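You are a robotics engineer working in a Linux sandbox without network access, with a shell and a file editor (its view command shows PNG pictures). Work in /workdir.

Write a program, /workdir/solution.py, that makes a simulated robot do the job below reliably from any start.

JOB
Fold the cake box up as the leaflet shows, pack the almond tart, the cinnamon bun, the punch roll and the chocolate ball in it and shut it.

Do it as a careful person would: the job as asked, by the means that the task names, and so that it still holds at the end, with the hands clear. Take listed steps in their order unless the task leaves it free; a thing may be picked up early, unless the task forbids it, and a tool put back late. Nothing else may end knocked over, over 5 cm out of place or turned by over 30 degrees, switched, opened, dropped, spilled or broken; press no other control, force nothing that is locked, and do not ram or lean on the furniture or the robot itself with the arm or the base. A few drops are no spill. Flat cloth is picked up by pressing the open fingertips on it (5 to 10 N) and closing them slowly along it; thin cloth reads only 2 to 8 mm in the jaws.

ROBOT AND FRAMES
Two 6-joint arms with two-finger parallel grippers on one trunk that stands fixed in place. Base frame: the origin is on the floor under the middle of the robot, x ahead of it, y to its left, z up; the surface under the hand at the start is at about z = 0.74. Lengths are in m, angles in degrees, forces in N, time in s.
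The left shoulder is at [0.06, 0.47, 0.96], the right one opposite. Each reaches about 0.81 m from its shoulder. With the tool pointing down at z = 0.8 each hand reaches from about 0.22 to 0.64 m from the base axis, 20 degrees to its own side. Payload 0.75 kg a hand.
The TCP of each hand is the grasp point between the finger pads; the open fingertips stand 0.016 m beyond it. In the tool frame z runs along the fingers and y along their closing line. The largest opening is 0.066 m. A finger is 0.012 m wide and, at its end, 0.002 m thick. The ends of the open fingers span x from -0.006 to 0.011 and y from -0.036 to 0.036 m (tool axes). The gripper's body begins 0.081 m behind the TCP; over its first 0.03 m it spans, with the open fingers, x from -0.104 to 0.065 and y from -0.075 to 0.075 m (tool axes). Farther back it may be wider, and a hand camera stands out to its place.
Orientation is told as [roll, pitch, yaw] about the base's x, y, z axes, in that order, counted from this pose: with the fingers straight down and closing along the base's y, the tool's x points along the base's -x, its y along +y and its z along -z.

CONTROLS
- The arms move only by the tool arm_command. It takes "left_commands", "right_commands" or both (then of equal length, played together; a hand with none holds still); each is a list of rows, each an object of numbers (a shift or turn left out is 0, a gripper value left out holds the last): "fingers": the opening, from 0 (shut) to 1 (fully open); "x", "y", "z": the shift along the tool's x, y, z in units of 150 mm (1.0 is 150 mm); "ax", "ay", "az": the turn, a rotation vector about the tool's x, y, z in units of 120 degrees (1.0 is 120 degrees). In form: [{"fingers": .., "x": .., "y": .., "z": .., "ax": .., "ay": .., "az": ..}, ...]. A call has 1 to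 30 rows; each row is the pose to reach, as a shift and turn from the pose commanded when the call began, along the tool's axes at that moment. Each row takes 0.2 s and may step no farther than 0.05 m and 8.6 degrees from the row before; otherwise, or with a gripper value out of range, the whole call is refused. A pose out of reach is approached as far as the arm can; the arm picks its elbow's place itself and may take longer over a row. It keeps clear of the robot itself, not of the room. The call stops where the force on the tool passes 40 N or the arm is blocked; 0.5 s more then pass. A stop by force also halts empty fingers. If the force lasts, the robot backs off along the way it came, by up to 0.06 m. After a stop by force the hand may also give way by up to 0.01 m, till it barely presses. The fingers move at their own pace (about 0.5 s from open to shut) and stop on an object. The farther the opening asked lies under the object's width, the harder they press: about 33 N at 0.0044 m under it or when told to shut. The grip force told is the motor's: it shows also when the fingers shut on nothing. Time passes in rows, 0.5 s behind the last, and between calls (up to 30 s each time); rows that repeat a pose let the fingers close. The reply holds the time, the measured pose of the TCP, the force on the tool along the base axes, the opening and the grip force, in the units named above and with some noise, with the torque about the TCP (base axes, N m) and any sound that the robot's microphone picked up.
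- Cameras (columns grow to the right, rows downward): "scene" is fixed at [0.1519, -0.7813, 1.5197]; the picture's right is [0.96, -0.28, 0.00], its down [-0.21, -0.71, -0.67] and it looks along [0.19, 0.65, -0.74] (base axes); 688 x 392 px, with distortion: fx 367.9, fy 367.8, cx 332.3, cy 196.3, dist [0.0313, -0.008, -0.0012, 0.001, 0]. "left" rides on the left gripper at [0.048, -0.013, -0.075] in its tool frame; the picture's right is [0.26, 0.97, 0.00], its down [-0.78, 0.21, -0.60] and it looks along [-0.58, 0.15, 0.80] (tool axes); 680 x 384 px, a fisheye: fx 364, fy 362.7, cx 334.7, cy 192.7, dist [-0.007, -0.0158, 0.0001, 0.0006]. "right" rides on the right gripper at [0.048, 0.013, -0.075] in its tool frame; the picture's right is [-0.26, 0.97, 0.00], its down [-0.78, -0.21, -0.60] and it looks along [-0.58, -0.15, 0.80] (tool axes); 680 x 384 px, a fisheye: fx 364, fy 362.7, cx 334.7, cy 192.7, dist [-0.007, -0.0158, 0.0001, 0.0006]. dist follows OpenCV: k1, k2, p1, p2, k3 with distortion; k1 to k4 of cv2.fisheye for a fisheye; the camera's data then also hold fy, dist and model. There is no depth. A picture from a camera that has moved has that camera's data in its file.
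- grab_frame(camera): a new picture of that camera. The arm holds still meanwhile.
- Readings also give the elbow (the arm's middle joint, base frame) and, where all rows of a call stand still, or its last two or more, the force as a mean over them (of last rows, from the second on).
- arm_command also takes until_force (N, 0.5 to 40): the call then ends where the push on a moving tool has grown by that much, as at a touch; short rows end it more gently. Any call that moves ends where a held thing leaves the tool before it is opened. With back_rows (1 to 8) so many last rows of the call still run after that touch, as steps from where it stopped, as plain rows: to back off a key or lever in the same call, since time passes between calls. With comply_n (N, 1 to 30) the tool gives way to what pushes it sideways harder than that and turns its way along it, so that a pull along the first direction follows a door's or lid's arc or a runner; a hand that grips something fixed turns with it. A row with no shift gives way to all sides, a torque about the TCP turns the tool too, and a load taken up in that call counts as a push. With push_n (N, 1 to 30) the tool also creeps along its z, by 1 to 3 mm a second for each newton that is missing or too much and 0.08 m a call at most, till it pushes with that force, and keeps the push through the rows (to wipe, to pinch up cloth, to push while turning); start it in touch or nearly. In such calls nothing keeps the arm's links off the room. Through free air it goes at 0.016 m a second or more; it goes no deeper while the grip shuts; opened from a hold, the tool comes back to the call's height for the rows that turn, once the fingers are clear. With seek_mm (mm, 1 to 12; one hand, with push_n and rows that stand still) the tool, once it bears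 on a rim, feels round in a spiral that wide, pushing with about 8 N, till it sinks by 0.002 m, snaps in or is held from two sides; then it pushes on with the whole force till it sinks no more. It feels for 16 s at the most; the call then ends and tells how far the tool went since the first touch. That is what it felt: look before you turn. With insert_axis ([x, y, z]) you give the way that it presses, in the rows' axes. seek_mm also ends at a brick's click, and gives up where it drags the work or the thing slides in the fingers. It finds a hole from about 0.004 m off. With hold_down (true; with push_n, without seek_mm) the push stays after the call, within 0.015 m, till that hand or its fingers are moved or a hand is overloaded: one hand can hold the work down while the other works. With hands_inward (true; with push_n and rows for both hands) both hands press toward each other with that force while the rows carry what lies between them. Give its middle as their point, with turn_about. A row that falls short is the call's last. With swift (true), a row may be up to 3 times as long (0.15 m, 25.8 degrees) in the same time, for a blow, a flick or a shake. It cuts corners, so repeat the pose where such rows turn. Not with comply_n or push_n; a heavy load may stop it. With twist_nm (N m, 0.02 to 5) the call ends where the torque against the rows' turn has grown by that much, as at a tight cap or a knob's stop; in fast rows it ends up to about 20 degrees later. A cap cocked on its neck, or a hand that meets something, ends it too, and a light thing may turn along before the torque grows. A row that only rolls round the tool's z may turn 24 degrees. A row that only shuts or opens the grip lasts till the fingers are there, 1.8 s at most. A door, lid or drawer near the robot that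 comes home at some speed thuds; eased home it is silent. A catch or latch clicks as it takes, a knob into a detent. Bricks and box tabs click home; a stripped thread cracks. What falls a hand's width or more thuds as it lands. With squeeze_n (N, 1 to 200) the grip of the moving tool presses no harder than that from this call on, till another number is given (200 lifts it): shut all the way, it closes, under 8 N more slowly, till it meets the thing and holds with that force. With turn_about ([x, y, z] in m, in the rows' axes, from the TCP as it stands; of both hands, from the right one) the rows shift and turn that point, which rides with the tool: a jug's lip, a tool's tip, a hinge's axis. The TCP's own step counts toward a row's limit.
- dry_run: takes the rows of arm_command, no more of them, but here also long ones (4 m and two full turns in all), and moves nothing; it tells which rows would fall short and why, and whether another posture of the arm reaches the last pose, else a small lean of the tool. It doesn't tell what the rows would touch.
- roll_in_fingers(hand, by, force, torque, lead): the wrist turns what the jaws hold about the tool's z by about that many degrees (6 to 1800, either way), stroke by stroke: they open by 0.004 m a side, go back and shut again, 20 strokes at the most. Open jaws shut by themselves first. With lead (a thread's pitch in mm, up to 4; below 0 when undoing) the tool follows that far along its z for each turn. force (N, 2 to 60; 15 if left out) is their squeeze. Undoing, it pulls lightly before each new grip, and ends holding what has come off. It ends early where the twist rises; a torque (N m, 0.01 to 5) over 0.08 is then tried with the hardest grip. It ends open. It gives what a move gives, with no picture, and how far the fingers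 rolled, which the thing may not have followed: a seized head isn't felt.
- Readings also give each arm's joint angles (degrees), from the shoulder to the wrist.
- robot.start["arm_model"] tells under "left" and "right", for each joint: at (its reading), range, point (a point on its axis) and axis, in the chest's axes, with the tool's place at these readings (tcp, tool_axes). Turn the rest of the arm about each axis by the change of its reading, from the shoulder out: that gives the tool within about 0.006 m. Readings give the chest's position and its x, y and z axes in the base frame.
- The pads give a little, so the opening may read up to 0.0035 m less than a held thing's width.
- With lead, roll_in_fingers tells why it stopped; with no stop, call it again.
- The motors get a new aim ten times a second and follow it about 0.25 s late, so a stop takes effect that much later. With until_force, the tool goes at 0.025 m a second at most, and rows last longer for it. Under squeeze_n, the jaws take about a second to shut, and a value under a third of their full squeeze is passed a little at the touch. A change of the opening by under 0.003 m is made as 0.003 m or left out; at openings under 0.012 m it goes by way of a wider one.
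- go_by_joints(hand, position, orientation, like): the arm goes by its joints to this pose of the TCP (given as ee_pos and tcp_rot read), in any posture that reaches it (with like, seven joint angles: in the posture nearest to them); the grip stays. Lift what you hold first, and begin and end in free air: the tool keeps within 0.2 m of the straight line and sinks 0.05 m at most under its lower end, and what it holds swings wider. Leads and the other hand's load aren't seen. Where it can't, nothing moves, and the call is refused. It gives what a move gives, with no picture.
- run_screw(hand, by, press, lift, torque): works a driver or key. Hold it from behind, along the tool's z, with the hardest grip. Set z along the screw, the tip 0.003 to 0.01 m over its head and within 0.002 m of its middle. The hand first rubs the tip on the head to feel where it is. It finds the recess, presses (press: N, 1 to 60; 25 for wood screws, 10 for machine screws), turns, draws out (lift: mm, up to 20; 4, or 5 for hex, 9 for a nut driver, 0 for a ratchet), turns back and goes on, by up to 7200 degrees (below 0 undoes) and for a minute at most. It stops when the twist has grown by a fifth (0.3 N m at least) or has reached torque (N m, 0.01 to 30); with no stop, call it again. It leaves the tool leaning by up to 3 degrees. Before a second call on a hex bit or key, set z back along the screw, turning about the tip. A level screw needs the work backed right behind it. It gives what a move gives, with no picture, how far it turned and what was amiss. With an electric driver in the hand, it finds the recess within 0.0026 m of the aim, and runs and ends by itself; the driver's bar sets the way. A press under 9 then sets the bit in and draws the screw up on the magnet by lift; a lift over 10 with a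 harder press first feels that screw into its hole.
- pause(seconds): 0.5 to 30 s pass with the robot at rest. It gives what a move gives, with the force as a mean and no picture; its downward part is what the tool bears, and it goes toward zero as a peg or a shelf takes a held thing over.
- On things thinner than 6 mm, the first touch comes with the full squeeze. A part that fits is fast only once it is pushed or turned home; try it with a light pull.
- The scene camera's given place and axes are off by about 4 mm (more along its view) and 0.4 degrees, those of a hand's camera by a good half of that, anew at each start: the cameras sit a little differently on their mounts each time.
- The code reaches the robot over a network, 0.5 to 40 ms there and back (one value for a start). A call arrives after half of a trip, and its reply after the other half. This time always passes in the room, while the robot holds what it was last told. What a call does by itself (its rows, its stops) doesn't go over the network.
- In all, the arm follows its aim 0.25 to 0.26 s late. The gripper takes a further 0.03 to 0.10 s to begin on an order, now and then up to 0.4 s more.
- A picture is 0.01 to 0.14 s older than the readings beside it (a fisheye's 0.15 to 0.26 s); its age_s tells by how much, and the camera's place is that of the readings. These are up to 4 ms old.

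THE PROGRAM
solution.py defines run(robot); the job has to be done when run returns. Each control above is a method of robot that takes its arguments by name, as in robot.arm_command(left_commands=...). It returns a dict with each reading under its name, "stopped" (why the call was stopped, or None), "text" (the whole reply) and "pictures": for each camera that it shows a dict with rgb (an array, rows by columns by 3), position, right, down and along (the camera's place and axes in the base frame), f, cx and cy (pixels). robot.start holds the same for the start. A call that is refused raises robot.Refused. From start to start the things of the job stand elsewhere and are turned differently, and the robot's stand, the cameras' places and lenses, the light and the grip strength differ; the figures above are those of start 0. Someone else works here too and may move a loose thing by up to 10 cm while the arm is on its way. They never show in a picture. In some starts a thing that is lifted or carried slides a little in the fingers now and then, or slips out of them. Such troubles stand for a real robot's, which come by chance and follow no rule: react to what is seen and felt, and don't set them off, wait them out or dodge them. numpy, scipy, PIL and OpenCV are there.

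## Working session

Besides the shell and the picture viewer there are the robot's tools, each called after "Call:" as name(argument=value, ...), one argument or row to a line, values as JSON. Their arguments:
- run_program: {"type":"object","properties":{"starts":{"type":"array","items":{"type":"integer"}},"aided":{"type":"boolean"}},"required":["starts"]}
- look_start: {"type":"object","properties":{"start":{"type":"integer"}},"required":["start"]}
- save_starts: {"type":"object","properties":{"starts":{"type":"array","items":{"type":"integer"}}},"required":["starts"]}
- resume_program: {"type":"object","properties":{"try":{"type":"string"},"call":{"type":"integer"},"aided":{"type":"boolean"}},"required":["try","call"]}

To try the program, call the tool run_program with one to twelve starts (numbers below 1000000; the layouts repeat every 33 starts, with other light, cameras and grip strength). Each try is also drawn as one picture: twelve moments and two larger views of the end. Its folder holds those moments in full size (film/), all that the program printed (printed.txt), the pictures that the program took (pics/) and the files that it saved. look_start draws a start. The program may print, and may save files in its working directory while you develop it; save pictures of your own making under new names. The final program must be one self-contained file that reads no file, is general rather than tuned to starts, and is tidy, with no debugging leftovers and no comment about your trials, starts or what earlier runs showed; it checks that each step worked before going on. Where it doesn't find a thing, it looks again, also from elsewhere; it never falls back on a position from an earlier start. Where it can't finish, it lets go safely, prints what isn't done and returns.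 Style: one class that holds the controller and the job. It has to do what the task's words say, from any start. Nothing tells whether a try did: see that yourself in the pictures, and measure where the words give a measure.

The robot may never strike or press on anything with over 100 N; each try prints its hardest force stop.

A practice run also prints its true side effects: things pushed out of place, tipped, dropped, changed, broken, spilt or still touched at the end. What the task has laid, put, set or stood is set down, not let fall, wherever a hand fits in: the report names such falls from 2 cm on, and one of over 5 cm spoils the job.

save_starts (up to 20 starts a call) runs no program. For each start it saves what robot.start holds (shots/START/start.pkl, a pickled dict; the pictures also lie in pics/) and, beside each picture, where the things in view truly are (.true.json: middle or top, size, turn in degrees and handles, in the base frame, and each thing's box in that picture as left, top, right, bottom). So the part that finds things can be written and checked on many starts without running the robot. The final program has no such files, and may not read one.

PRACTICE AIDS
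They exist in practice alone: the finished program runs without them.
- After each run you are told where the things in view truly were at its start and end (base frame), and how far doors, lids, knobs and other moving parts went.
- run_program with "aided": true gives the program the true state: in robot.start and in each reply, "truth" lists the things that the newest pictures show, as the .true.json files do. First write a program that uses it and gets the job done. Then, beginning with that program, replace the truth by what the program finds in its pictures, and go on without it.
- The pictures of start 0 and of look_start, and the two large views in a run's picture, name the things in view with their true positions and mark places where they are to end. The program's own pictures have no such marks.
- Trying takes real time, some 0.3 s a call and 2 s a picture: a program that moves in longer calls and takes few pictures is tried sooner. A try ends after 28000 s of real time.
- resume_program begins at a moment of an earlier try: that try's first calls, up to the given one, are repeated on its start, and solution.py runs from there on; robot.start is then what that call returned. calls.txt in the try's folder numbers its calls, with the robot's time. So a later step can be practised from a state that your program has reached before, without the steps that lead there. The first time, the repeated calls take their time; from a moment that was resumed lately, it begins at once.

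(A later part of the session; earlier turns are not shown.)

Call:
run_program(
  starts=[208,209,210,211,212,213,214,215,216,217,219,221],
)

```text
start 208: the program ran to its end; ended at 1560 s after 1239 calls; force stops 0; side effects: none; picture: runs/104_start208/film.png
truly, at the start (base frame, m): cake box middle [0.36, -0.033, 0.741], turned 150.0 degrees; almond tart middle [0.376, 0.209, 0.752], turned -99.0 degrees; cake box inside top [0.359, -0.034, 0.742], turned 150.0 degrees; cinnamon bun middle [0.368, 0.37, 0.753], turned -107.0 degrees; punch roll middle [0.213, 0.184, 0.752], turned -106.0 degrees; chocolate ball middle [0.54, 0.176, 0.756], turned 60.0 degrees; cake box right side middle [0.265, 0.023, 0.741], turned to -0.0 degrees (shut 90.0, open 0.0); cake box right back ear middle [0.208, -0.074, 0.741], turned to 0.0 degrees (shut 90.0, open 0.0); cake box right front ear middle [0.323, 0.121, 0.741], turned to -0.0 degrees (shut 90.0, open 0.0); cake box back wall middle [0.302, -0.13, 0.741], turned to -0.0 degrees (shut 90.0, open 0.0); cake box front wall middle [0.417, 0.065, 0.741], turned to -0.0 degrees (shut 90.0, open 0.0); cake box wall top middle [0.431, 0.089, 0.741], turned to -0.0 degrees (shut 90.0, open 0.0); cake box left side middle [0.454, -0.088, 0.741], turned to -0.0 degrees (shut 90.0, open 0.0); cake box inner wall middle [0.446, 0.113, 0.741], turned to -0.0 degrees (shut 90.0, open 0.0); cake box left back ear middle [0.397, -0.185, 0.741], turned to 0.0 degrees (shut 90.0, open 0.0); cake box right lid wing middle [0.158, -0.177, 0.741], turned to 0.0 degrees (shut 90.0, open 0.0)
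truly, at the end (base frame, m): cake box inside top [0.359, 0.012, 0.742], turned -179.0 degrees; cake box wall top middle [0.358, 0.098, 0.793], turned to 85.0 degrees (shut 90.0, open 0.0); cake box right front ear middle [0.304, 0.097, 0.767], turned to 89.6 degrees (shut 90.0, open 0.0); cake box front wall middle [0.358, 0.1, 0.767], turned to 89.5 degrees (shut 90.0, open 0.0); cake box lid flap middle [0.359, 0.092, 0.772], turned to 87.9 degrees (shut 90.0, open 0.0); cake box inner wall middle [0.358, 0.095, 0.768], turned to 94.2 degrees (shut 90.0, open 0.0); cake box right back ear middle [0.304, -0.073, 0.767], turned to 89.5 degrees (shut 90.0, open 0.0); cake box back wall middle [0.36, -0.075, 0.767], turned to 87.7 degrees (shut 90.0, open 0.0)
truly, parts that move: cake box right side turns from 90 (shut) to 0 (open) degrees: -0 at the start, -0 to 154.6 on the way, 89.4 at the end; cake box right back ear turns from 90 (shut) to 0 (open) degrees: 0 at the start, -30.5 to 172 on the way, 89.5 at the end; cake box right front ear turns from 90 (shut) to 0 (open) degrees: -0 at the start, -30.2 to 159.8 on the way, 89.6 at the end; cake box back wall turns from 90 (shut) to 0 (open) degrees: -0 at the start, -3.1 to 90.5 on the way, 87.7 at the end; cake box front wall turns from 90 (shut) to 0 (open) degrees: -0 at the start, -0.8 to 91.2 on the way, 89.5 at the end; cake box wall top turns from 90 (shut) to 0 (open) degrees: -0 at the start, -2.7 to 90.2 on the way, 85 at the end; cake box left side turns from 90 (shut) to 0 (open) degrees: -0 at the start, -0 to 152.8 on the way, 89.2 at the end; cake box inner wall turns from 90 (shut) to 0 (open) degrees: -0 at the start, -0 to 127.2 on the way, 94.2 at the end

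start 209: the program ran to its end; ended at 1520 s after 1090 calls; force stops 0; side effects: none; picture: runs/104_start209/film.png
truly, at the start (base frame, m): cake box middle [0.41, -0.125, 0.741], turned 150.0 degrees; almond tart middle [0.327, 0.252, 0.752], turned -177.0 degrees; cake box inside top [0.41, -0.126, 0.742], turned 150.0 degrees; cinnamon bun middle [0.459, 0.226, 0.753], turned 52.0 degrees; punch roll middle [0.539, 0.141, 0.752], turned -144.0 degrees; chocolate ball middle [0.449, 0.059, 0.758], turned 77.0 degrees; cake box right side middle [0.315, -0.071, 0.741], turned to 0.0 degrees (shut 90.0, open 0.0); cake box right back ear middle [0.26, -0.169, 0.741], turned to 0.0 degrees (shut 90.0, open 0.0); cake box right front ear middle [0.372, 0.028, 0.741], turned to -0.0 degrees (shut 90.0, open 0.0); cake box back wall middle [0.354, -0.224, 0.741], turned to -0.0 degrees (shut 90.0, open 0.0); cake box front wall middle [0.466, -0.027, 0.741], turned to -0.0 degrees (shut 90.0, open 0.0); cake box wall top middle [0.481, -0.002, 0.741], turned to -0.0 degrees (shut 90.0, open 0.0); cake box left side middle [0.505, -0.18, 0.741], turned to -0.0 degrees (shut 90.0, open 0.0); cake box inner wall middle [0.494, 0.022, 0.741], turned to 0.0 degrees (shut 90.0, open 0.0); cake box left back ear middle [0.449, -0.277, 0.741], turned to 0.0 degrees (shut 90.0, open 0.0); cake box right lid wing middle [0.21, -0.272, 0.741], turned to 0.0 degrees (shut 90.0, open 0.0)
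truly, at the end (base frame, m): cake box inside top [0.354, 0.013, 0.742], turned -179.0 degrees; cake box wall top middle [0.353, 0.099, 0.793], turned to 84.4 degrees (shut 90.0, open 0.0); cake box front wall middle [0.353, 0.101, 0.767], turned to 89.5 degrees (shut 90.0, open 0.0); cake box lid flap middle [0.353, 0.093, 0.773], turned to 88.1 degrees (shut 90.0, open 0.0); cake box inner wall middle [0.353, 0.096, 0.768], turned to 94.8 degrees (shut 90.0, open 0.0); cake box back wall middle [0.355, -0.074, 0.767], turned to 87.7 degrees (shut 90.0, open 0.0)
truly, parts that move: cake box right side turns from 90 (shut) to 0 (open) degrees: 0 at the start, 0 to 145.1 on the way, 90.7 at the end; cake box right back ear turns from 90 (shut) to 0 (open) degrees: 0 at the start, -7.5 to 172 on the way, 89.5 at the end; cake box right front ear turns from 90 (shut) to 0 (open) degrees: -0 at the start, -7.2 to 158.7 on the way, 89.6 at the end; cake box back wall turns from 90 (shut) to 0 (open) degrees: -0 at the start, -3 to 90.5 on the way, 87.7 at the end; cake box front wall turns from 90 (shut) to 0 (open) degrees: -0 at the start, -0.1 to 90.9 on the way, 89.5 at the end; cake box wall top turns from 90 (shut) to 0 (open) degrees: -0 at the start, -2.8 to 89.3 on the way, 84.4 at the end; cake box left side turns from 90 (shut) to 0 (open) degrees: -0 at the start, -0 to 154.1 on the way, 89.2 at the end; cake box inner wall turns from 90 (shut) to 0 (open) degrees: 0 at the start, -0.1 to 127.4 on the way, 94.8 at the end

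start 210: the program ran to its end; ended at 1513 s after 1099 calls; force stops 0; side effects: none; picture: runs/104_start210/film.png
truly, at the start (base frame, m): cake box middle [0.43, -0.204, 0.741], turned 166.0 degrees; almond tart middle [0.461, 0.078, 0.752], turned -9.0 degrees; cake box inside top [0.43, -0.205, 0.742], turned 166.0 degrees; cinnamon bun middle [0.375, 0.073, 0.753], turned 63.0 degrees; punch roll middle [0.327, 0.167, 0.752], turned -82.0 degrees; chocolate ball middle [0.531, 0.148, 0.756], turned -118.0 degrees; cake box right side middle [0.324, -0.177, 0.741], turned to -0.0 degrees (shut 90.0, open 0.0); cake box right front ear middle [0.351, -0.067, 0.741], turned to -0.0 degrees (shut 90.0, open 0.0); cake box front wall middle [0.457, -0.094, 0.741], turned to -0.0 degrees (shut 90.0, open 0.0); cake box wall top middle [0.464, -0.066, 0.741], turned to -0.0 degrees (shut 90.0, open 0.0); cake box right back ear middle [0.297, -0.287, 0.741], turned to 0.0 degrees (shut 90.0, open 0.0); cake box inner wall middle [0.471, -0.039, 0.741], turned to -0.0 degrees (shut 90.0, open 0.0); cake box back wall middle [0.403, -0.314, 0.741], turned to -0.0 degrees (shut 90.0, open 0.0); cake box left side middle [0.536, -0.23, 0.741], turned to -0.0 degrees (shut 90.0, open 0.0); cake box left front ear middle [0.563, -0.119, 0.741], turned to -0.0 degrees (shut 90.0, open 0.0); cake box left back ear middle [0.509, -0.339, 0.741], turned to 0.0 degrees (shut 90.0, open 0.0)
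truly, at the end (base frame, m): cake box inside top [0.355, 0.012, 0.742], turned -179.0 degrees; cake box wall top middle [0.353, 0.098, 0.793], turned to 84.5 degrees (shut 90.0, open 0.0); cake box front wall middle [0.353, 0.101, 0.767], turned to 89.5 degrees (shut 90.0, open 0.0); cake box lid flap middle [0.353, 0.092, 0.773], turned to 88.1 degrees (shut 90.0, open 0.0); cake box right back ear middle [0.3, -0.073, 0.767], turned to 89.5 degrees (shut 90.0, open 0.0); cake box back wall middle [0.356, -0.075, 0.767], turned to 87.7 degrees (shut 90.0, open 0.0)
truly, parts that move: cake box right side turns from 90 (shut) to 0 (open) degrees: -0 at the start, -0 to 147.5 on the way, 89.8 at the end; cake box right front ear turns from 90 (shut) to 0 (open) degrees: -0 at the start, -12.1 to 158.3 on the way, 89.6 at the end; cake box front wall turns from 90 (shut) to 0 (open) degrees: -0 at the start, -0.1 to 92.8 on the way, 89.5 at the end; cake box wall top turns from 90 (shut) to 0 (open) degrees: -0 at the start, -5.4 to 90.3 on the way, 84.5 at the end; cake box right back ear turns from 90 (shut) to 0 (open) degrees: 0 at the start, -12.4 to 172 on the way, 89.5 at the end; cake box inner wall turns from 90 (shut) to 0 (open) degrees: -0 at the start, -0.3 to 129.4 on the way, 94.7 at the end; cake box back wall turns from 90 (shut) to 0 (open) degrees: -0 at the start, -2.7 to 90.5 on the way, 87.7 at the end; cake box left side turns from 90 (shut) to 0 (open) degrees: -0 at the start, -0 to 155 on the way, 89.6 at the end

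start 211: the program ran to its end; ended at 1472 s after 1080 calls; force stops 0; side effects: none; picture: runs/104_start211/film.png
truly, at the start (base frame, m): cake box middle [0.35, -0.092, 0.741], turned 177.0 degrees; almond tart middle [0.563, 0.347, 0.752], turned 108.0 degrees; cake box inside top [0.349, -0.093, 0.742], turned 177.0 degrees; cinnamon bun middle [0.436, 0.314, 0.753], turned -152.0 degrees; punch roll middle [0.34, 0.222, 0.752], turned 65.0 degrees; chocolate ball middle [0.477, 0.127, 0.756], turned -53.0 degrees; cake box front wall middle [0.355, 0.021, 0.741], turned to -0.0 degrees (shut 90.0, open 0.0); cake box wall top middle [0.356, 0.049, 0.741], turned to -0.0 degrees (shut 90.0, open 0.0); cake box right side middle [0.24, -0.087, 0.741], turned to -0.0 degrees (shut 90.0, open 0.0); cake box right front ear middle [0.246, 0.027, 0.741], turned to -0.0 degrees (shut 90.0, open 0.0); cake box left side middle [0.459, -0.098, 0.741], turned to -0.0 degrees (shut 90.0, open 0.0); cake box inner wall middle [0.358, 0.077, 0.741], turned to -0.0 degrees (shut 90.0, open 0.0); cake box left front ear middle [0.464, 0.016, 0.741], turned to -0.0 degrees (shut 90.0, open 0.0); cake box back wall middle [0.344, -0.205, 0.741], turned to -0.0 degrees (shut 90.0, open 0.0); cake box right back ear middle [0.235, -0.199, 0.741], turned to 0.0 degrees (shut 90.0, open 0.0); cake box left back ear middle [0.453, -0.21, 0.741], turned to 0.0 degrees (shut 90.0, open 0.0)
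truly, at the end (base frame, m): cake box middle [0.354, 0.013, 0.741], turned -179.0 degrees; cake box inside top [0.354, 0.012, 0.742], turned -179.0 degrees; cake box wall top middle [0.352, 0.098, 0.793], turned to 85.5 degrees (shut 90.0, open 0.0); cake box front wall middle [0.352, 0.1, 0.767], turned to 89.5 degrees (shut 90.0, open 0.0); cake box lid flap middle [0.353, 0.092, 0.774], turned to 88.3 degrees (shut 90.0, open 0.0); cake box inner wall middle [0.352, 0.095, 0.768], turned to 93.7 degrees (shut 90.0, open 0.0); cake box back wall middle [0.356, -0.075, 0.767], turned to 87.7 degrees (shut 90.0, open 0.0)
truly, parts that move: cake box front wall turns from 90 (shut) to 0 (open) degrees: -0 at the start, -5.9 to 90.6 on the way, 89.5 at the end; cake box wall top turns from 90 (shut) to 0 (open) degrees: -0 at the start, -9.1 to 90 on the way, 85.5 at the end; cake box right side turns from 90 (shut) to 0 (open) degrees: -0 at the start, -0 to 154.7 on the way, 90 at the end; cake box right front ear turns from 90 (shut) to 0 (open) degrees: -0 at the start, -30 to 158.4 on the way, 89.6 at the end; cake box left side turns from 90 (shut) to 0 (open) degrees: -0 at the start, -0 to 154.1 on the way, 90.2 at the end; cake box inner wall turns from 90 (shut) to 0 (open) degrees: -0 at the start, -0.1 to 126.3 on the way, 93.7 at the end; cake box left front ear turns from 90 (shut) to 0 (open) degrees: -0 at the start, -27.6 to 159.2 on the way, 89.6 at the end; cake box back wall turns from 90 (shut) to 0 (open) degrees: -0 at the start, -2.9 to 90.5 on the way, 87.7 at the end

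start 212: the program ran to its end; ended at 1378 s after 1008 calls; force stops 0; side effects: none; picture: runs/104_start212/film.png
truly, at the start (base frame, m): cake box middle [0.44, -0.296, 0.741], turned 156.0 degrees; almond tart middle [0.309, 0.177, 0.752], turned 158.0 degrees; cake box inside top [0.439, -0.297, 0.742], turned 156.0 degrees; cinnamon bun middle [0.414, 0.176, 0.753], turned 116.0 degrees; punch roll middle [0.369, 0.027, 0.752], turned -25.0 degrees; chocolate ball middle [0.484, -0.019, 0.756], turned -136.0 degrees; cake box right front ear middle [0.387, -0.147, 0.741], turned to -0.0 degrees (shut 90.0, open 0.0); cake box right side middle [0.34, -0.251, 0.741], turned to -0.0 degrees (shut 90.0, open 0.0); cake box front wall middle [0.486, -0.193, 0.741], turned to -0.0 degrees (shut 90.0, open 0.0); cake box wall top middle [0.498, -0.167, 0.741], turned to -0.0 degrees (shut 90.0, open 0.0); cake box inner wall middle [0.51, -0.142, 0.741], turned to -0.0 degrees (shut 90.0, open 0.0); cake box right back ear middle [0.294, -0.353, 0.741], turned to 0.0 degrees (shut 90.0, open 0.0); cake box left front ear middle [0.586, -0.237, 0.741], turned to -0.0 degrees (shut 90.0, open 0.0); cake box back wall middle [0.393, -0.399, 0.741], turned to -0.0 degrees (shut 90.0, open 0.0); cake box left side middle [0.539, -0.341, 0.741], turned to -0.0 degrees (shut 90.0, open 0.0); cake box left back ear middle [0.492, -0.444, 0.741], turned to 0.0 degrees (shut 90.0, open 0.0)
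truly, at the end (base frame, m): cake box inside top [0.361, 0.016, 0.742], turned -180.0 degrees; cake box wall top middle [0.361, 0.102, 0.793], turned to 83.9 degrees (shut 90.0, open 0.0); cake box right front ear middle [0.306, 0.102, 0.767], turned to 89.6 degrees (shut 90.0, open 0.0); cake box front wall middle [0.361, 0.104, 0.767], turned to 89.5 degrees (shut 90.0, open 0.0); cake box lid flap middle [0.361, 0.096, 0.773], turned to 88.1 degrees (shut 90.0, open 0.0); cake box inner wall middle [0.361, 0.099, 0.768], turned to 95.2 degrees (shut 90.0, open 0.0); cake box back wall middle [0.362, -0.071, 0.767], turned to 87.7 degrees (shut 90.0, open 0.0)
truly, parts that move: cake box right front ear turns from 90 (shut) to 0 (open) degrees: -0 at the start, -22.5 to 159.9 on the way, 89.6 at the end; cake box right side turns from 90 (shut) to 0 (open) degrees: -0 at the start, -0 to 151.7 on the way, 89.6 at the end; cake box front wall turns from 90 (shut) to 0 (open) degrees: -0 at the start, -0.1 to 91 on the way, 89.5 at the end; cake box wall top turns from 90 (shut) to 0 (open) degrees: -0 at the start, -0.2 to 88.6 on the way, 83.9 at the end; cake box inner wall turns from 90 (shut) to 0 (open) degrees: -0 at the start, -0.1 to 125.6 on the way, 95.2 at the end; cake box right back ear turns from 90 (shut) to 0 (open) degrees: 0 at the start, -22.8 to 172 on the way, 89.5 at the end; cake box left front ear turns from 90 (shut) to 0 (open) degrees: -0 at the start, -24.7 to 158.6 on the way, 89.6 at the end; cake box back wall turns from 90 (shut) to 0 (open) degrees: -0 at the start, -2.7 to 90.5 on the way, 87.7 at the end

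start 213: the program ran to its end; ended at 1514 s after 1080 calls; force stops 0; side effects: none; picture: runs/104_start213/film.png
truly, at the start (base frame, m): cake box middle [0.353, -0.16, 0.741], turned -158.0 degrees; almond tart middle [0.574, 0.145, 0.752], turned 76.0 degrees; cake box inside top [0.354, -0.162, 0.742], turned -158.0 degrees; cinnamon bun middle [0.371, 0.152, 0.753], turned 178.0 degrees; punch roll middle [0.485, 0.016, 0.752], turned 115.0 degrees; chocolate ball middle [0.468, 0.143, 0.756], turned -170.0 degrees; cake box front wall middle [0.31, -0.056, 0.741], turned to -0.0 degrees (shut 90.0, open 0.0); cake box wall top middle [0.3, -0.029, 0.741], turned to -0.0 degrees (shut 90.0, open 0.0); cake box inner wall middle [0.289, -0.004, 0.741], turned to -0.0 degrees (shut 90.0, open 0.0); cake box left side middle [0.455, -0.119, 0.741], turned to -0.0 degrees (shut 90.0, open 0.0); cake box left front ear middle [0.411, -0.014, 0.741], turned to -0.0 degrees (shut 90.0, open 0.0); cake box right side middle [0.252, -0.202, 0.741], turned to 0.0 degrees (shut 90.0, open 0.0); cake box right front ear middle [0.209, -0.096, 0.741], turned to -0.0 degrees (shut 90.0, open 0.0); cake box back wall middle [0.396, -0.265, 0.741], turned to -0.0 degrees (shut 90.0, open 0.0); cake box left back ear middle [0.497, -0.223, 0.741], turned to 0.0 degrees (shut 90.0, open 0.0); cake box right back ear middle [0.295, -0.306, 0.741], turned to 0.0 degrees (shut 90.0, open 0.0)
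truly, at the end (base frame, m): cake box inside top [0.362, 0.013, 0.742], turned -179.0 degrees; cake box wall top middle [0.361, 0.099, 0.793], turned to 83.4 degrees (shut 90.0, open 0.0); cake box front wall middle [0.361, 0.101, 0.767], turned to 89.5 degrees (shut 90.0, open 0.0); cake box lid flap middle [0.361, 0.093, 0.773], turned to 88.2 degrees (shut 90.0, open 0.0); cake box inner wall middle [0.361, 0.096, 0.768], turned to 95.8 degrees (shut 90.0, open 0.0); cake box right back ear middle [0.307, -0.071, 0.767], turned to 89.5 degrees (shut 90.0, open 0.0); cake box back wall middle [0.363, -0.074, 0.767], turned to 87.7 degrees (shut 90.0, open 0.0)
truly, parts that move: cake box front wall turns from 90 (shut) to 0 (open) degrees: -0 at the start, -0.1 to 91 on the way, 89.5 at the end; cake box wall top turns from 90 (shut) to 0 (open) degrees: -0 at the start, -0.1 to 88.9 on the way, 83.4 at the end; cake box inner wall turns from 90 (shut) to 0 (open) degrees: -0 at the start, -0.1 to 127 on the way, 95.8 at the end; cake box left side turns from 90 (shut) to 0 (open) degrees: -0 at the start, -0 to 153.3 on the way, 89.1 at the end; cake box left front ear turns from 90 (shut) to 0 (open) degrees: -0 at the start, -27.1 to 155 on the way, 89.6 at the end; cake box right side turns from 90 (shut) to 0 (open) degrees: 0 at the start, 0 to 154.4 on the way, 89.1 at the end; cake box right front ear turns from 90 (shut) to 0 (open) degrees: -0 at the start, -28.5 to 159.2 on the way, 89.6 at the end; cake box back wall turns from 90 (shut) to 0 (open) degrees: -0 at the start, -2.5 to 90.5 on the way, 87.7 at the end

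start 214: the program ran to its end; ended at 1468 s after 1078 calls; force stops 0; side effects: none; picture: runs/104_start214/film.png
truly, at the start (base frame, m): cake box middle [0.271, -0.208, 0.741], turned -168.0 degrees; almond tart middle [0.534, 0.201, 0.752], turned 99.0 degrees; cake box inside top [0.271, -0.209, 0.742], turned -168.0 degrees; cinnamon bun middle [0.404, 0.253, 0.753], turned -71.0 degrees; punch roll middle [0.33, 0.114, 0.752], turned 8.0 degrees; chocolate ball middle [0.524, 0.034, 0.756], turned 35.0 degrees; cake box left front ear middle [0.355, -0.075, 0.741], turned to -0.0 degrees (shut 90.0, open 0.0); cake box left side middle [0.378, -0.186, 0.741], turned to -0.0 degrees (shut 90.0, open 0.0); cake box front wall middle [0.248, -0.097, 0.741], turned to -0.0 degrees (shut 90.0, open 0.0); cake box wall top middle [0.242, -0.07, 0.741], turned to -0.0 degrees (shut 90.0, open 0.0); cake box inner wall middle [0.237, -0.042, 0.741], turned to -0.0 degrees (shut 90.0, open 0.0); cake box left back ear middle [0.4, -0.296, 0.741], turned to 0.0 degrees (shut 90.0, open 0.0); cake box right front ear middle [0.141, -0.119, 0.741], turned to -0.0 degrees (shut 90.0, open 0.0); cake box right side middle [0.163, -0.23, 0.741], turned to 0.0 degrees (shut 90.0, open 0.0); cake box back wall middle [0.294, -0.319, 0.741], turned to -0.0 degrees (shut 90.0, open 0.0); cake box right back ear middle [0.186, -0.34, 0.741], turned to 0.0 degrees (shut 90.0, open 0.0)
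truly, at the end (base frame, m): cake box middle [0.361, 0.012, 0.741], turned -179.0 degrees; cake box inside top [0.361, 0.01, 0.742], turned -179.0 degrees; cake box wall top middle [0.36, 0.097, 0.793], turned to 84.6 degrees (shut 90.0, open 0.0); cake box front wall middle [0.36, 0.099, 0.767], turned to 89.5 degrees (shut 90.0, open 0.0); cake box lid flap middle [0.36, 0.09, 0.773], turned to 88.2 degrees (shut 90.0, open 0.0); cake box inner wall middle [0.36, 0.094, 0.768], turned to 94.6 degrees (shut 90.0, open 0.0); cake box right back ear middle [0.306, -0.074, 0.767], turned to 89.5 degrees (shut 90.0, open 0.0); cake box back wall middle [0.362, -0.077, 0.767], turned to 87.7 degrees (shut 90.0, open 0.0)
truly, parts that move: cake box left front ear turns from 90 (shut) to 0 (open) degrees: -0 at the start, -29.2 to 153.6 on the way, 89.6 at the end; cake box left side turns from 90 (shut) to 0 (open) degrees: -0 at the start, -0 to 154.4 on the way, 89.4 at the end; cake box front wall turns from 90 (shut) to 0 (open) degrees: -0 at the start, -0.1 to 90.8 on the way, 89.5 at the end; cake box wall top turns from 90 (shut) to 0 (open) degrees: -0 at the start, -2.8 to 89.6 on the way, 84.6 at the end; cake box inner wall turns from 90 (shut) to 0 (open) degrees: -0 at the start, -0.1 to 127.7 on the way, 94.6 at the end; cake box left back ear turns from 90 (shut) to 0 (open) degrees: 0 at the start, -29.5 to 172 on the way, 89.5 at the end; cake box right front ear turns from 90 (shut) to 0 (open) degrees: -0 at the start, -21.3 to 161.7 on the way, 89.6 at the end; cake box right side turns from 90 (shut) to 0 (open) degrees: 0 at the start, 0 to 151.5 on the way, 89.1 at the end

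start 215: the program ran to its end; ended at 1625 s after 1224 calls; force stops 0; side effects: none; picture: runs/104_start215/film.png
truly, at the start (base frame, m): cake box middle [0.354, -0.069, 0.741], turned 173.0 degrees; almond tart middle [0.548, 0.231, 0.752], turned -107.0 degrees; cake box inside top [0.354, -0.071, 0.742], turned 173.0 degrees; cinnamon bun middle [0.376, 0.225, 0.753], turned -144.0 degrees; punch roll middle [0.269, 0.269, 0.752], turned -73.0 degrees; chocolate ball middle [0.336, 0.418, 0.756], turned 31.0 degrees; cake box front wall middle [0.368, 0.043, 0.741], turned to -0.0 degrees (shut 90.0, open 0.0); cake box wall top middle [0.371, 0.071, 0.741], turned to -0.0 degrees (shut 90.0, open 0.0); cake box right side middle [0.245, -0.056, 0.741], turned to -0.0 degrees (shut 90.0, open 0.0); cake box right front ear middle [0.259, 0.057, 0.741], turned to -0.0 degrees (shut 90.0, open 0.0); cake box inner wall middle [0.374, 0.099, 0.741], turned to -0.0 degrees (shut 90.0, open 0.0); cake box left side middle [0.463, -0.083, 0.741], turned to -0.0 degrees (shut 90.0, open 0.0); cake box left front ear middle [0.476, 0.03, 0.741], turned to -0.0 degrees (shut 90.0, open 0.0); cake box back wall middle [0.34, -0.182, 0.741], turned to -0.0 degrees (shut 90.0, open 0.0); cake box right back ear middle [0.232, -0.168, 0.741], turned to 0.0 degrees (shut 90.0, open 0.0); cake box left back ear middle [0.449, -0.194, 0.741], turned to 0.0 degrees (shut 90.0, open 0.0)
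truly, at the end (base frame, m): cake box inside top [0.352, 0.015, 0.742], turned -179.0 degrees; cake box wall top middle [0.351, 0.102, 0.793], turned to 84.7 degrees (shut 90.0, open 0.0); cake box front wall middle [0.351, 0.104, 0.767], turned to 89.5 degrees (shut 90.0, open 0.0); cake box lid flap middle [0.351, 0.095, 0.772], turned to 87.7 degrees (shut 90.0, open 0.0); cake box inner wall middle [0.351, 0.099, 0.768], turned to 94.5 degrees (shut 90.0, open 0.0); cake box right back ear middle [0.297, -0.069, 0.767], turned to 89.5 degrees (shut 90.0, open 0.0); cake box back wall middle [0.353, -0.072, 0.767], turned to 87.7 degrees (shut 90.0, open 0.0)
truly, parts that move: cake box front wall turns from 90 (shut) to 0 (open) degrees: -0 at the start, -5.3 to 90.7 on the way, 89.5 at the end; cake box wall top turns from 90 (shut) to 0 (open) degrees: -0 at the start, -8.4 to 90.2 on the way, 84.7 at the end; cake box right side turns from 90 (shut) to 0 (open) degrees: -0 at the start, -0 to 153 on the way, 89.8 at the end; cake box right front ear turns from 90 (shut) to 0 (open) degrees: -0 at the start, -26.3 to 153.4 on the way, 89.6 at the end; cake box inner wall turns from 90 (shut) to 0 (open) degrees: -0 at the start, -0 to 127.6 on the way, 94.5 at the end; cake box left side turns from 90 (shut) to 0 (open) degrees: -0 at the start, -0 to 155 on the way, 89.2 at the end; cake box left front ear turns from 90 (shut) to 0 (open) degrees: -0 at the start, -30.7 to 160.9 on the way, 89.6 at the end; cake box back wall turns from 90 (shut) to 0 (open) degrees: -0 at the start, -3 to 90.5 on the way, 87.7 at the end

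start 216: the program ran to its end; ended at 1456 s after 1086 calls; force stops 0; side effects: none; picture: runs/104_start216/film.png
truly, at the start (base frame, m): cake box middle [0.345, -0.104, 0.741], turned -148.0 degrees; almond tart middle [0.476, 0.293, 0.752], turned 85.0 degrees; cake box inside top [0.346, -0.105, 0.742], turned -148.0 degrees; cinnamon bun middle [0.286, 0.165, 0.753], turned -130.0 degrees; punch roll middle [0.48, 0.077, 0.752], turned -126.0 degrees; chocolate ball middle [0.549, 0.193, 0.756], turned -120.0 degrees; cake box front wall middle [0.286, -0.008, 0.741], turned to -0.0 degrees (shut 90.0, open 0.0); cake box right side middle [0.252, -0.162, 0.741], turned to -0.0 degrees (shut 90.0, open 0.0); cake box right front ear middle [0.192, -0.065, 0.741], turned to -0.0 degrees (shut 90.0, open 0.0); cake box wall top middle [0.271, 0.016, 0.741], turned to -0.0 degrees (shut 90.0, open 0.0); cake box inner wall middle [0.256, 0.04, 0.741], turned to -0.0 degrees (shut 90.0, open 0.0); cake box left side middle [0.438, -0.046, 0.741], turned to -0.0 degrees (shut 90.0, open 0.0); cake box left front ear middle [0.378, 0.05, 0.741], turned to -0.0 degrees (shut 90.0, open 0.0); cake box back wall middle [0.405, -0.2, 0.741], turned to -0.0 degrees (shut 90.0, open 0.0); cake box right back ear middle [0.312, -0.257, 0.741], turned to 0.0 degrees (shut 90.0, open 0.0); cake box left back ear middle [0.498, -0.142, 0.741], turned to 0.0 degrees (shut 90.0, open 0.0)
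truly, at the end (base frame, m): cake box inside top [0.367, 0.018, 0.742], turned -180.0 degrees; cake box wall top middle [0.366, 0.104, 0.793], turned to 84.3 degrees (shut 90.0, open 0.0); cake box right front ear middle [0.312, 0.104, 0.767], turned to 89.6 degrees (shut 90.0, open 0.0); cake box front wall middle [0.366, 0.106, 0.767], turned to 89.5 degrees (shut 90.0, open 0.0); cake box inner wall middle [0.366, 0.101, 0.768], turned to 94.8 degrees (shut 90.0, open 0.0); cake box lid flap middle [0.367, 0.098, 0.771], turned to 87.6 degrees (shut 90.0, open 0.0); cake box back wall middle [0.367, -0.069, 0.767], turned to 87.7 degrees (shut 90.0, open 0.0)
truly, parts that move: cake box front wall turns from 90 (shut) to 0 (open) degrees: -0 at the start, -0.1 to 93.2 on the way, 89.5 at the end; cake box right side turns from 90 (shut) to 0 (open) degrees: -0 at the start, -0 to 151.9 on the way, 89.8 at the end; cake box right front ear turns from 90 (shut) to 0 (open) degrees: -0 at the start, -23.3 to 157.8 on the way, 89.6 at the end; cake box wall top turns from 90 (shut) to 0 (open) degrees: -0 at the start, -0.9 to 88.9 on the way, 84.3 at the end; cake box inner wall turns from 90 (shut) to 0 (open) degrees: -0 at the start, -0.2 to 126.3 on the way, 94.8 at the end; cake box left side turns from 90 (shut) to 0 (open) degrees: -0 at the start, -0 to 154.8 on the way, 89.5 at the end; cake box left front ear turns from 90 (shut) to 0 (open) degrees: -0 at the start, -30.4 to 156.6 on the way, 89.6 at the end; cake box back wall turns from 90 (shut) to 0 (open) degrees: -0 at the start, -2.5 to 90.5 on the way, 87.7 at the end

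start 217: the program ran to its end; ended at 1509 s after 1122 calls; force stops 0; side effects: none; picture: runs/104_start217/film.png
truly, at the start (base frame, m): cake box middle [0.378, -0.213, 0.741], turned 161.0 degrees; almond tart middle [0.426, 0.063, 0.752], turned -112.0 degrees; cake box inside top [0.377, -0.214, 0.742], turned 161.0 degrees; cinnamon bun middle [0.553, 0.28, 0.753], turned 152.0 degrees; punch roll middle [0.42, 0.176, 0.752], turned 12.0 degrees; chocolate ball middle [0.564, -0.063, 0.756], turned 116.0 degrees; cake box right side middle [0.274, -0.177, 0.741], turned to -0.0 degrees (shut 90.0, open 0.0); cake box right front ear middle [0.312, -0.069, 0.741], turned to -0.0 degrees (shut 90.0, open 0.0); cake box front wall middle [0.415, -0.106, 0.741], turned to -0.0 degrees (shut 90.0, open 0.0); cake box wall top middle [0.424, -0.079, 0.741], turned to -0.0 degrees (shut 90.0, open 0.0); cake box inner wall middle [0.433, -0.052, 0.741], turned to -0.0 degrees (shut 90.0, open 0.0); cake box right back ear middle [0.238, -0.283, 0.741], turned to 0.0 degrees (shut 90.0, open 0.0); cake box back wall middle [0.341, -0.32, 0.741], turned to -0.0 degrees (shut 90.0, open 0.0); cake box left side middle [0.481, -0.249, 0.741], turned to -0.0 degrees (shut 90.0, open 0.0); cake box left front ear middle [0.518, -0.141, 0.741], turned to -0.0 degrees (shut 90.0, open 0.0); cake box left back ear middle [0.444, -0.355, 0.741], turned to 0.0 degrees (shut 90.0, open 0.0)
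truly, at the end (base frame, m): cake box inside top [0.363, 0.015, 0.742], turned 179.0 degrees; cake box wall top middle [0.364, 0.101, 0.793], turned to 86.3 degrees (shut 90.0, open 0.0); cake box front wall middle [0.364, 0.104, 0.767], turned to 89.5 degrees (shut 90.0, open 0.0); cake box lid flap middle [0.363, 0.095, 0.772], turned to 87.9 degrees (shut 90.0, open 0.0); cake box inner wall middle [0.364, 0.098, 0.768], turned to 92.9 degrees (shut 90.0, open 0.0); cake box back wall middle [0.362, -0.072, 0.767], turned to 87.7 degrees (shut 90.0, open 0.0)
truly, parts that move: cake box right side turns from 90 (shut) to 0 (open) degrees: -0 at the start, -0 to 157.7 on the way, 90.4 at the end; cake box right front ear turns from 90 (shut) to 0 (open) degrees: -0 at the start, -41 to 159.5 on the way, 89.6 at the end; cake box front wall turns from 90 (shut) to 0 (open) degrees: -0 at the start, -0.1 to 90.5 on the way, 89.5 at the end; cake box wall top turns from 90 (shut) to 0 (open) degrees: -0 at the start, -2.7 to 90.6 on the way, 86.3 at the end; cake box inner wall turns from 90 (shut) to 0 (open) degrees: -0 at the start, -0 to 128.8 on the way, 92.9 at the end; cake box right back ear turns from 90 (shut) to 0 (open) degrees: 0 at the start, -41.5 to 172 on the way, 89.5 at the end; cake box back wall turns from 90 (shut) to 0 (open) degrees: -0 at the start, -2.5 to 90.5 on the way, 87.7 at the end; cake box left side turns from 90 (shut) to 0 (open) degrees: -0 at the start, -0 to 154.4 on the way, 89.2 at the end

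start 219: the program ran to its end; ended at 1559 s after 1121 calls; force stops 0; side effects: none; picture: runs/104_start219/film.png
truly, at the start (base frame, m): cake box middle [0.373, -0.157, 0.741], turned -169.0 degrees; almond tart middle [0.363, 0.06, 0.752], turned -7.0 degrees; cake box inside top [0.373, -0.158, 0.742], turned -169.0 degrees; cinnamon bun middle [0.501, 0.267, 0.753], turned 31.0 degrees; punch roll middle [0.445, 0.139, 0.752], turned 136.0 degrees; chocolate ball middle [0.522, 0.012, 0.756], turned -107.0 degrees; cake box right side middle [0.266, -0.179, 0.741], turned to -0.0 degrees (shut 90.0, open 0.0); cake box front wall middle [0.351, -0.046, 0.741], turned to -0.0 degrees (shut 90.0, open 0.0); cake box inner wall middle [0.34, 0.009, 0.741], turned to -0.0 degrees (shut 90.0, open 0.0); cake box right front ear middle [0.243, -0.067, 0.741], turned to -0.0 degrees (shut 90.0, open 0.0); cake box wall top middle [0.345, -0.018, 0.741], turned to -0.0 degrees (shut 90.0, open 0.0); cake box back wall middle [0.396, -0.268, 0.741], turned to -0.0 degrees (shut 90.0, open 0.0); cake box right back ear middle [0.288, -0.289, 0.741], turned to 0.0 degrees (shut 90.0, open 0.0); cake box left side middle [0.481, -0.135, 0.741], turned to -0.0 degrees (shut 90.0, open 0.0); cake box left front ear middle [0.458, -0.024, 0.741], turned to -0.0 degrees (shut 90.0, open 0.0); cake box left back ear middle [0.502, -0.246, 0.741], turned to 0.0 degrees (shut 90.0, open 0.0)
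truly, at the end (base frame, m): cake box inside top [0.356, 0.02, 0.742], turned -179.0 degrees; cake box wall top middle [0.355, 0.106, 0.793], turned to 83.7 degrees (shut 90.0, open 0.0); cake box front wall middle [0.355, 0.108, 0.767], turned to 89.5 degrees (shut 90.0, open 0.0); cake box lid flap middle [0.355, 0.1, 0.774], turned to 88.4 degrees (shut 90.0, open 0.0); cake box inner wall middle [0.355, 0.103, 0.768], turned to 95.5 degrees (shut 90.0, open 0.0); cake box back wall middle [0.357, -0.067, 0.767], turned to 87.6 degrees (shut 90.0, open 0.0)
truly, parts that move: cake box right side turns from 90 (shut) to 0 (open) degrees: -0 at the start, -0 to 153.7 on the way, 89.8 at the end; cake box front wall turns from 90 (shut) to 0 (open) degrees: -0 at the start, -0.7 to 90.6 on the way, 89.5 at the end; cake box inner wall turns from 90 (shut) to 0 (open) degrees: -0 at the start, -0 to 127.1 on the way, 95.5 at the end; cake box right front ear turns from 90 (shut) to 0 (open) degrees: -0 at the start, -27.5 to 153.9 on the way, 89.6 at the end; cake box wall top turns from 90 (shut) to 0 (open) degrees: -0 at the start, -2.6 to 88.4 on the way, 83.7 at the end; cake box back wall turns from 90 (shut) to 0 (open) degrees: -0 at the start, -2.7 to 90.5 on the way, 87.6 at the end; cake box right back ear turns from 90 (shut) to 0 (open) degrees: 0 at the start, -27.6 to 172 on the way, 89.5 at the end; cake box left side turns from 90 (shut) to 0 (open) degrees: -0 at the start, -0 to 156.7 on the way, 89.1 at the end

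start 221: the program ran to its end; ended at 1674 s after 1245 calls; force stops 0; side effects: none; picture: runs/104_start221/film.png
truly, at the start (base frame, m): cake box middle [0.309, -0.1, 0.741], turned 127.0 degrees; almond tart middle [0.516, 0.062, 0.752], turned 40.0 degrees; cake box inside top [0.308, -0.101, 0.742], turned 127.0 degrees; cinnamon bun middle [0.685, 0.146, 0.753], turned -47.0 degrees; punch roll middle [0.557, 0.194, 0.752], turned -79.0 degrees; chocolate ball middle [0.599, 0.107, 0.756], turned 108.0 degrees; cake box front wall middle [0.4, -0.033, 0.741], turned to -0.0 degrees (shut 90.0, open 0.0); cake box left side middle [0.375, -0.188, 0.741], turned to -0.0 degrees (shut 90.0, open 0.0); cake box wall top middle [0.423, -0.016, 0.741], turned to -0.0 degrees (shut 90.0, open 0.0); cake box right side middle [0.244, -0.013, 0.741], turned to -0.0 degrees (shut 90.0, open 0.0); cake box left front ear middle [0.466, -0.12, 0.741], turned to -0.0 degrees (shut 90.0, open 0.0); cake box inner wall middle [0.445, 0.001, 0.741], turned to -0.0 degrees (shut 90.0, open 0.0); cake box right front ear middle [0.336, 0.055, 0.741], turned to -0.0 degrees (shut 90.0, open 0.0); cake box back wall middle [0.219, -0.168, 0.741], turned to -0.0 degrees (shut 90.0, open 0.0); cake box left back ear middle [0.284, -0.255, 0.741], turned to 0.0 degrees (shut 90.0, open 0.0); cake box right back ear middle [0.154, -0.08, 0.741], turned to 0.0 degrees (shut 90.0, open 0.0)
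truly, at the end (base frame, m): cake box inside top [0.403, 0.016, 0.742], turned 153.0 degrees; cake box leaflet middle [0.556, -0.344, 0.873], turned -145.0 degrees; cake box wall top middle [0.442, 0.093, 0.793], turned to 86.3 degrees (shut 90.0, open 0.0); cake box front wall middle [0.443, 0.095, 0.767], turned to 89.5 degrees (shut 90.0, open 0.0); cake box lid flap middle [0.439, 0.087, 0.773], turned to 88.2 degrees (shut 90.0, open 0.0); cake box back wall middle [0.363, -0.061, 0.767], turned to 87.7 degrees (shut 90.0, open 0.0); cake box right lid wing middle [0.332, 0.052, 0.774], turned to 92.3 degrees (shut 90.0, open 0.0); cake box right side middle [0.329, 0.055, 0.767], turned to 89.1 degrees (shut 90.0, open 0.0)
truly, parts that move: cake box front wall turns from 90 (shut) to 0 (open) degrees: -0 at the start, -0.2 to 90.5 on the way, 89.5 at the end; cake box left side turns from 90 (shut) to 0 (open) degrees: -0 at the start, -0 to 152.7 on the way, 90.1 at the end; cake box wall top turns from 90 (shut) to 0 (open) degrees: -0 at the start, -2.6 to 89.6 on the way, 86.3 at the end; cake box right side turns from 90 (shut) to 0 (open) degrees: -0 at the start, -0 to 149.9 on the way, 89.1 at the end; cake box left front ear turns from 90 (shut) to 0 (open) degrees: -0 at the start, -26.2 to 154.3 on the way, 89.6 at the end; cake box inner wall turns from 90 (shut) to 0 (open) degrees: -0 at the start, -0 to 141.1 on the way, 92.9 at the end; cake box right front ear turns from 90 (shut) to 0 (open) degrees: -0 at the start, -19 to 157.2 on the way, 89.6 at the end; cake box back wall turns from 90 (shut) to 0 (open) degrees: -0 at the start, -2.9 to 90.5 on the way, 87.7 at the end
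```

```bash
cd /workdir && cp solution.py sol_104.py && for d in runs/104_*; do echo "$d: $(wc -c < $d/printed.txt) $(head -c 300 $d/printed.txt)"; done; ls runs/104_start208; ls runs/104_start208/pics | wc -l; cat ends.py; python3 ends.py 104; df -h . | tail -1
```

```text
runs/104_start208: 0 
runs/104_start209: 0 
runs/104_start210: 0 
runs/104_start211: 0 
runs/104_start212: 0 
runs/104_start213: 0 
runs/104_start214: 0 
runs/104_start215: 0 
runs/104_start216: 0 
runs/104_start217: 0 
runs/104_start219: 0 
runs/104_start221: 0 
calls.txt
film
film.png
pics
printed.txt
solution.py
216
import sys,glob,cv2,numpy as np
ims=[]
for d in sorted(glob.glob(f'runs/{int(sys.argv[1]):03d}_*'),key=lambda d:int(d.split('start')[1])):
    f=sorted(glob.glob(d+'/pics/*_right.png'),key=lambda f:int(f.split('/')[-1].split('_')[0]))[-1]
    a=cv2.imread(f);b=cv2.imread(sorted(glob.glob(d+'/film/*'))[-1])
    im=np.hstack([cv2.resize(b,(400,228),interpolation=cv2.INTER_AREA),cv2.resize(a,(400,228),interpolation=cv2.INTER_AREA)])
    cv2.putText(im,d.split('_')[1],(5,20),0,.6,(0,255,0),2);ims.append(im)
if len(ims)%2: ims.append(0*ims[0])
cv2.imwrite('ends.jpg',np.vstack([np.hstack(ims[i:i+2]) for i in range(0,len(ims),2)]))
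/dev/vda        252G  8.5G   73G  11% /
```

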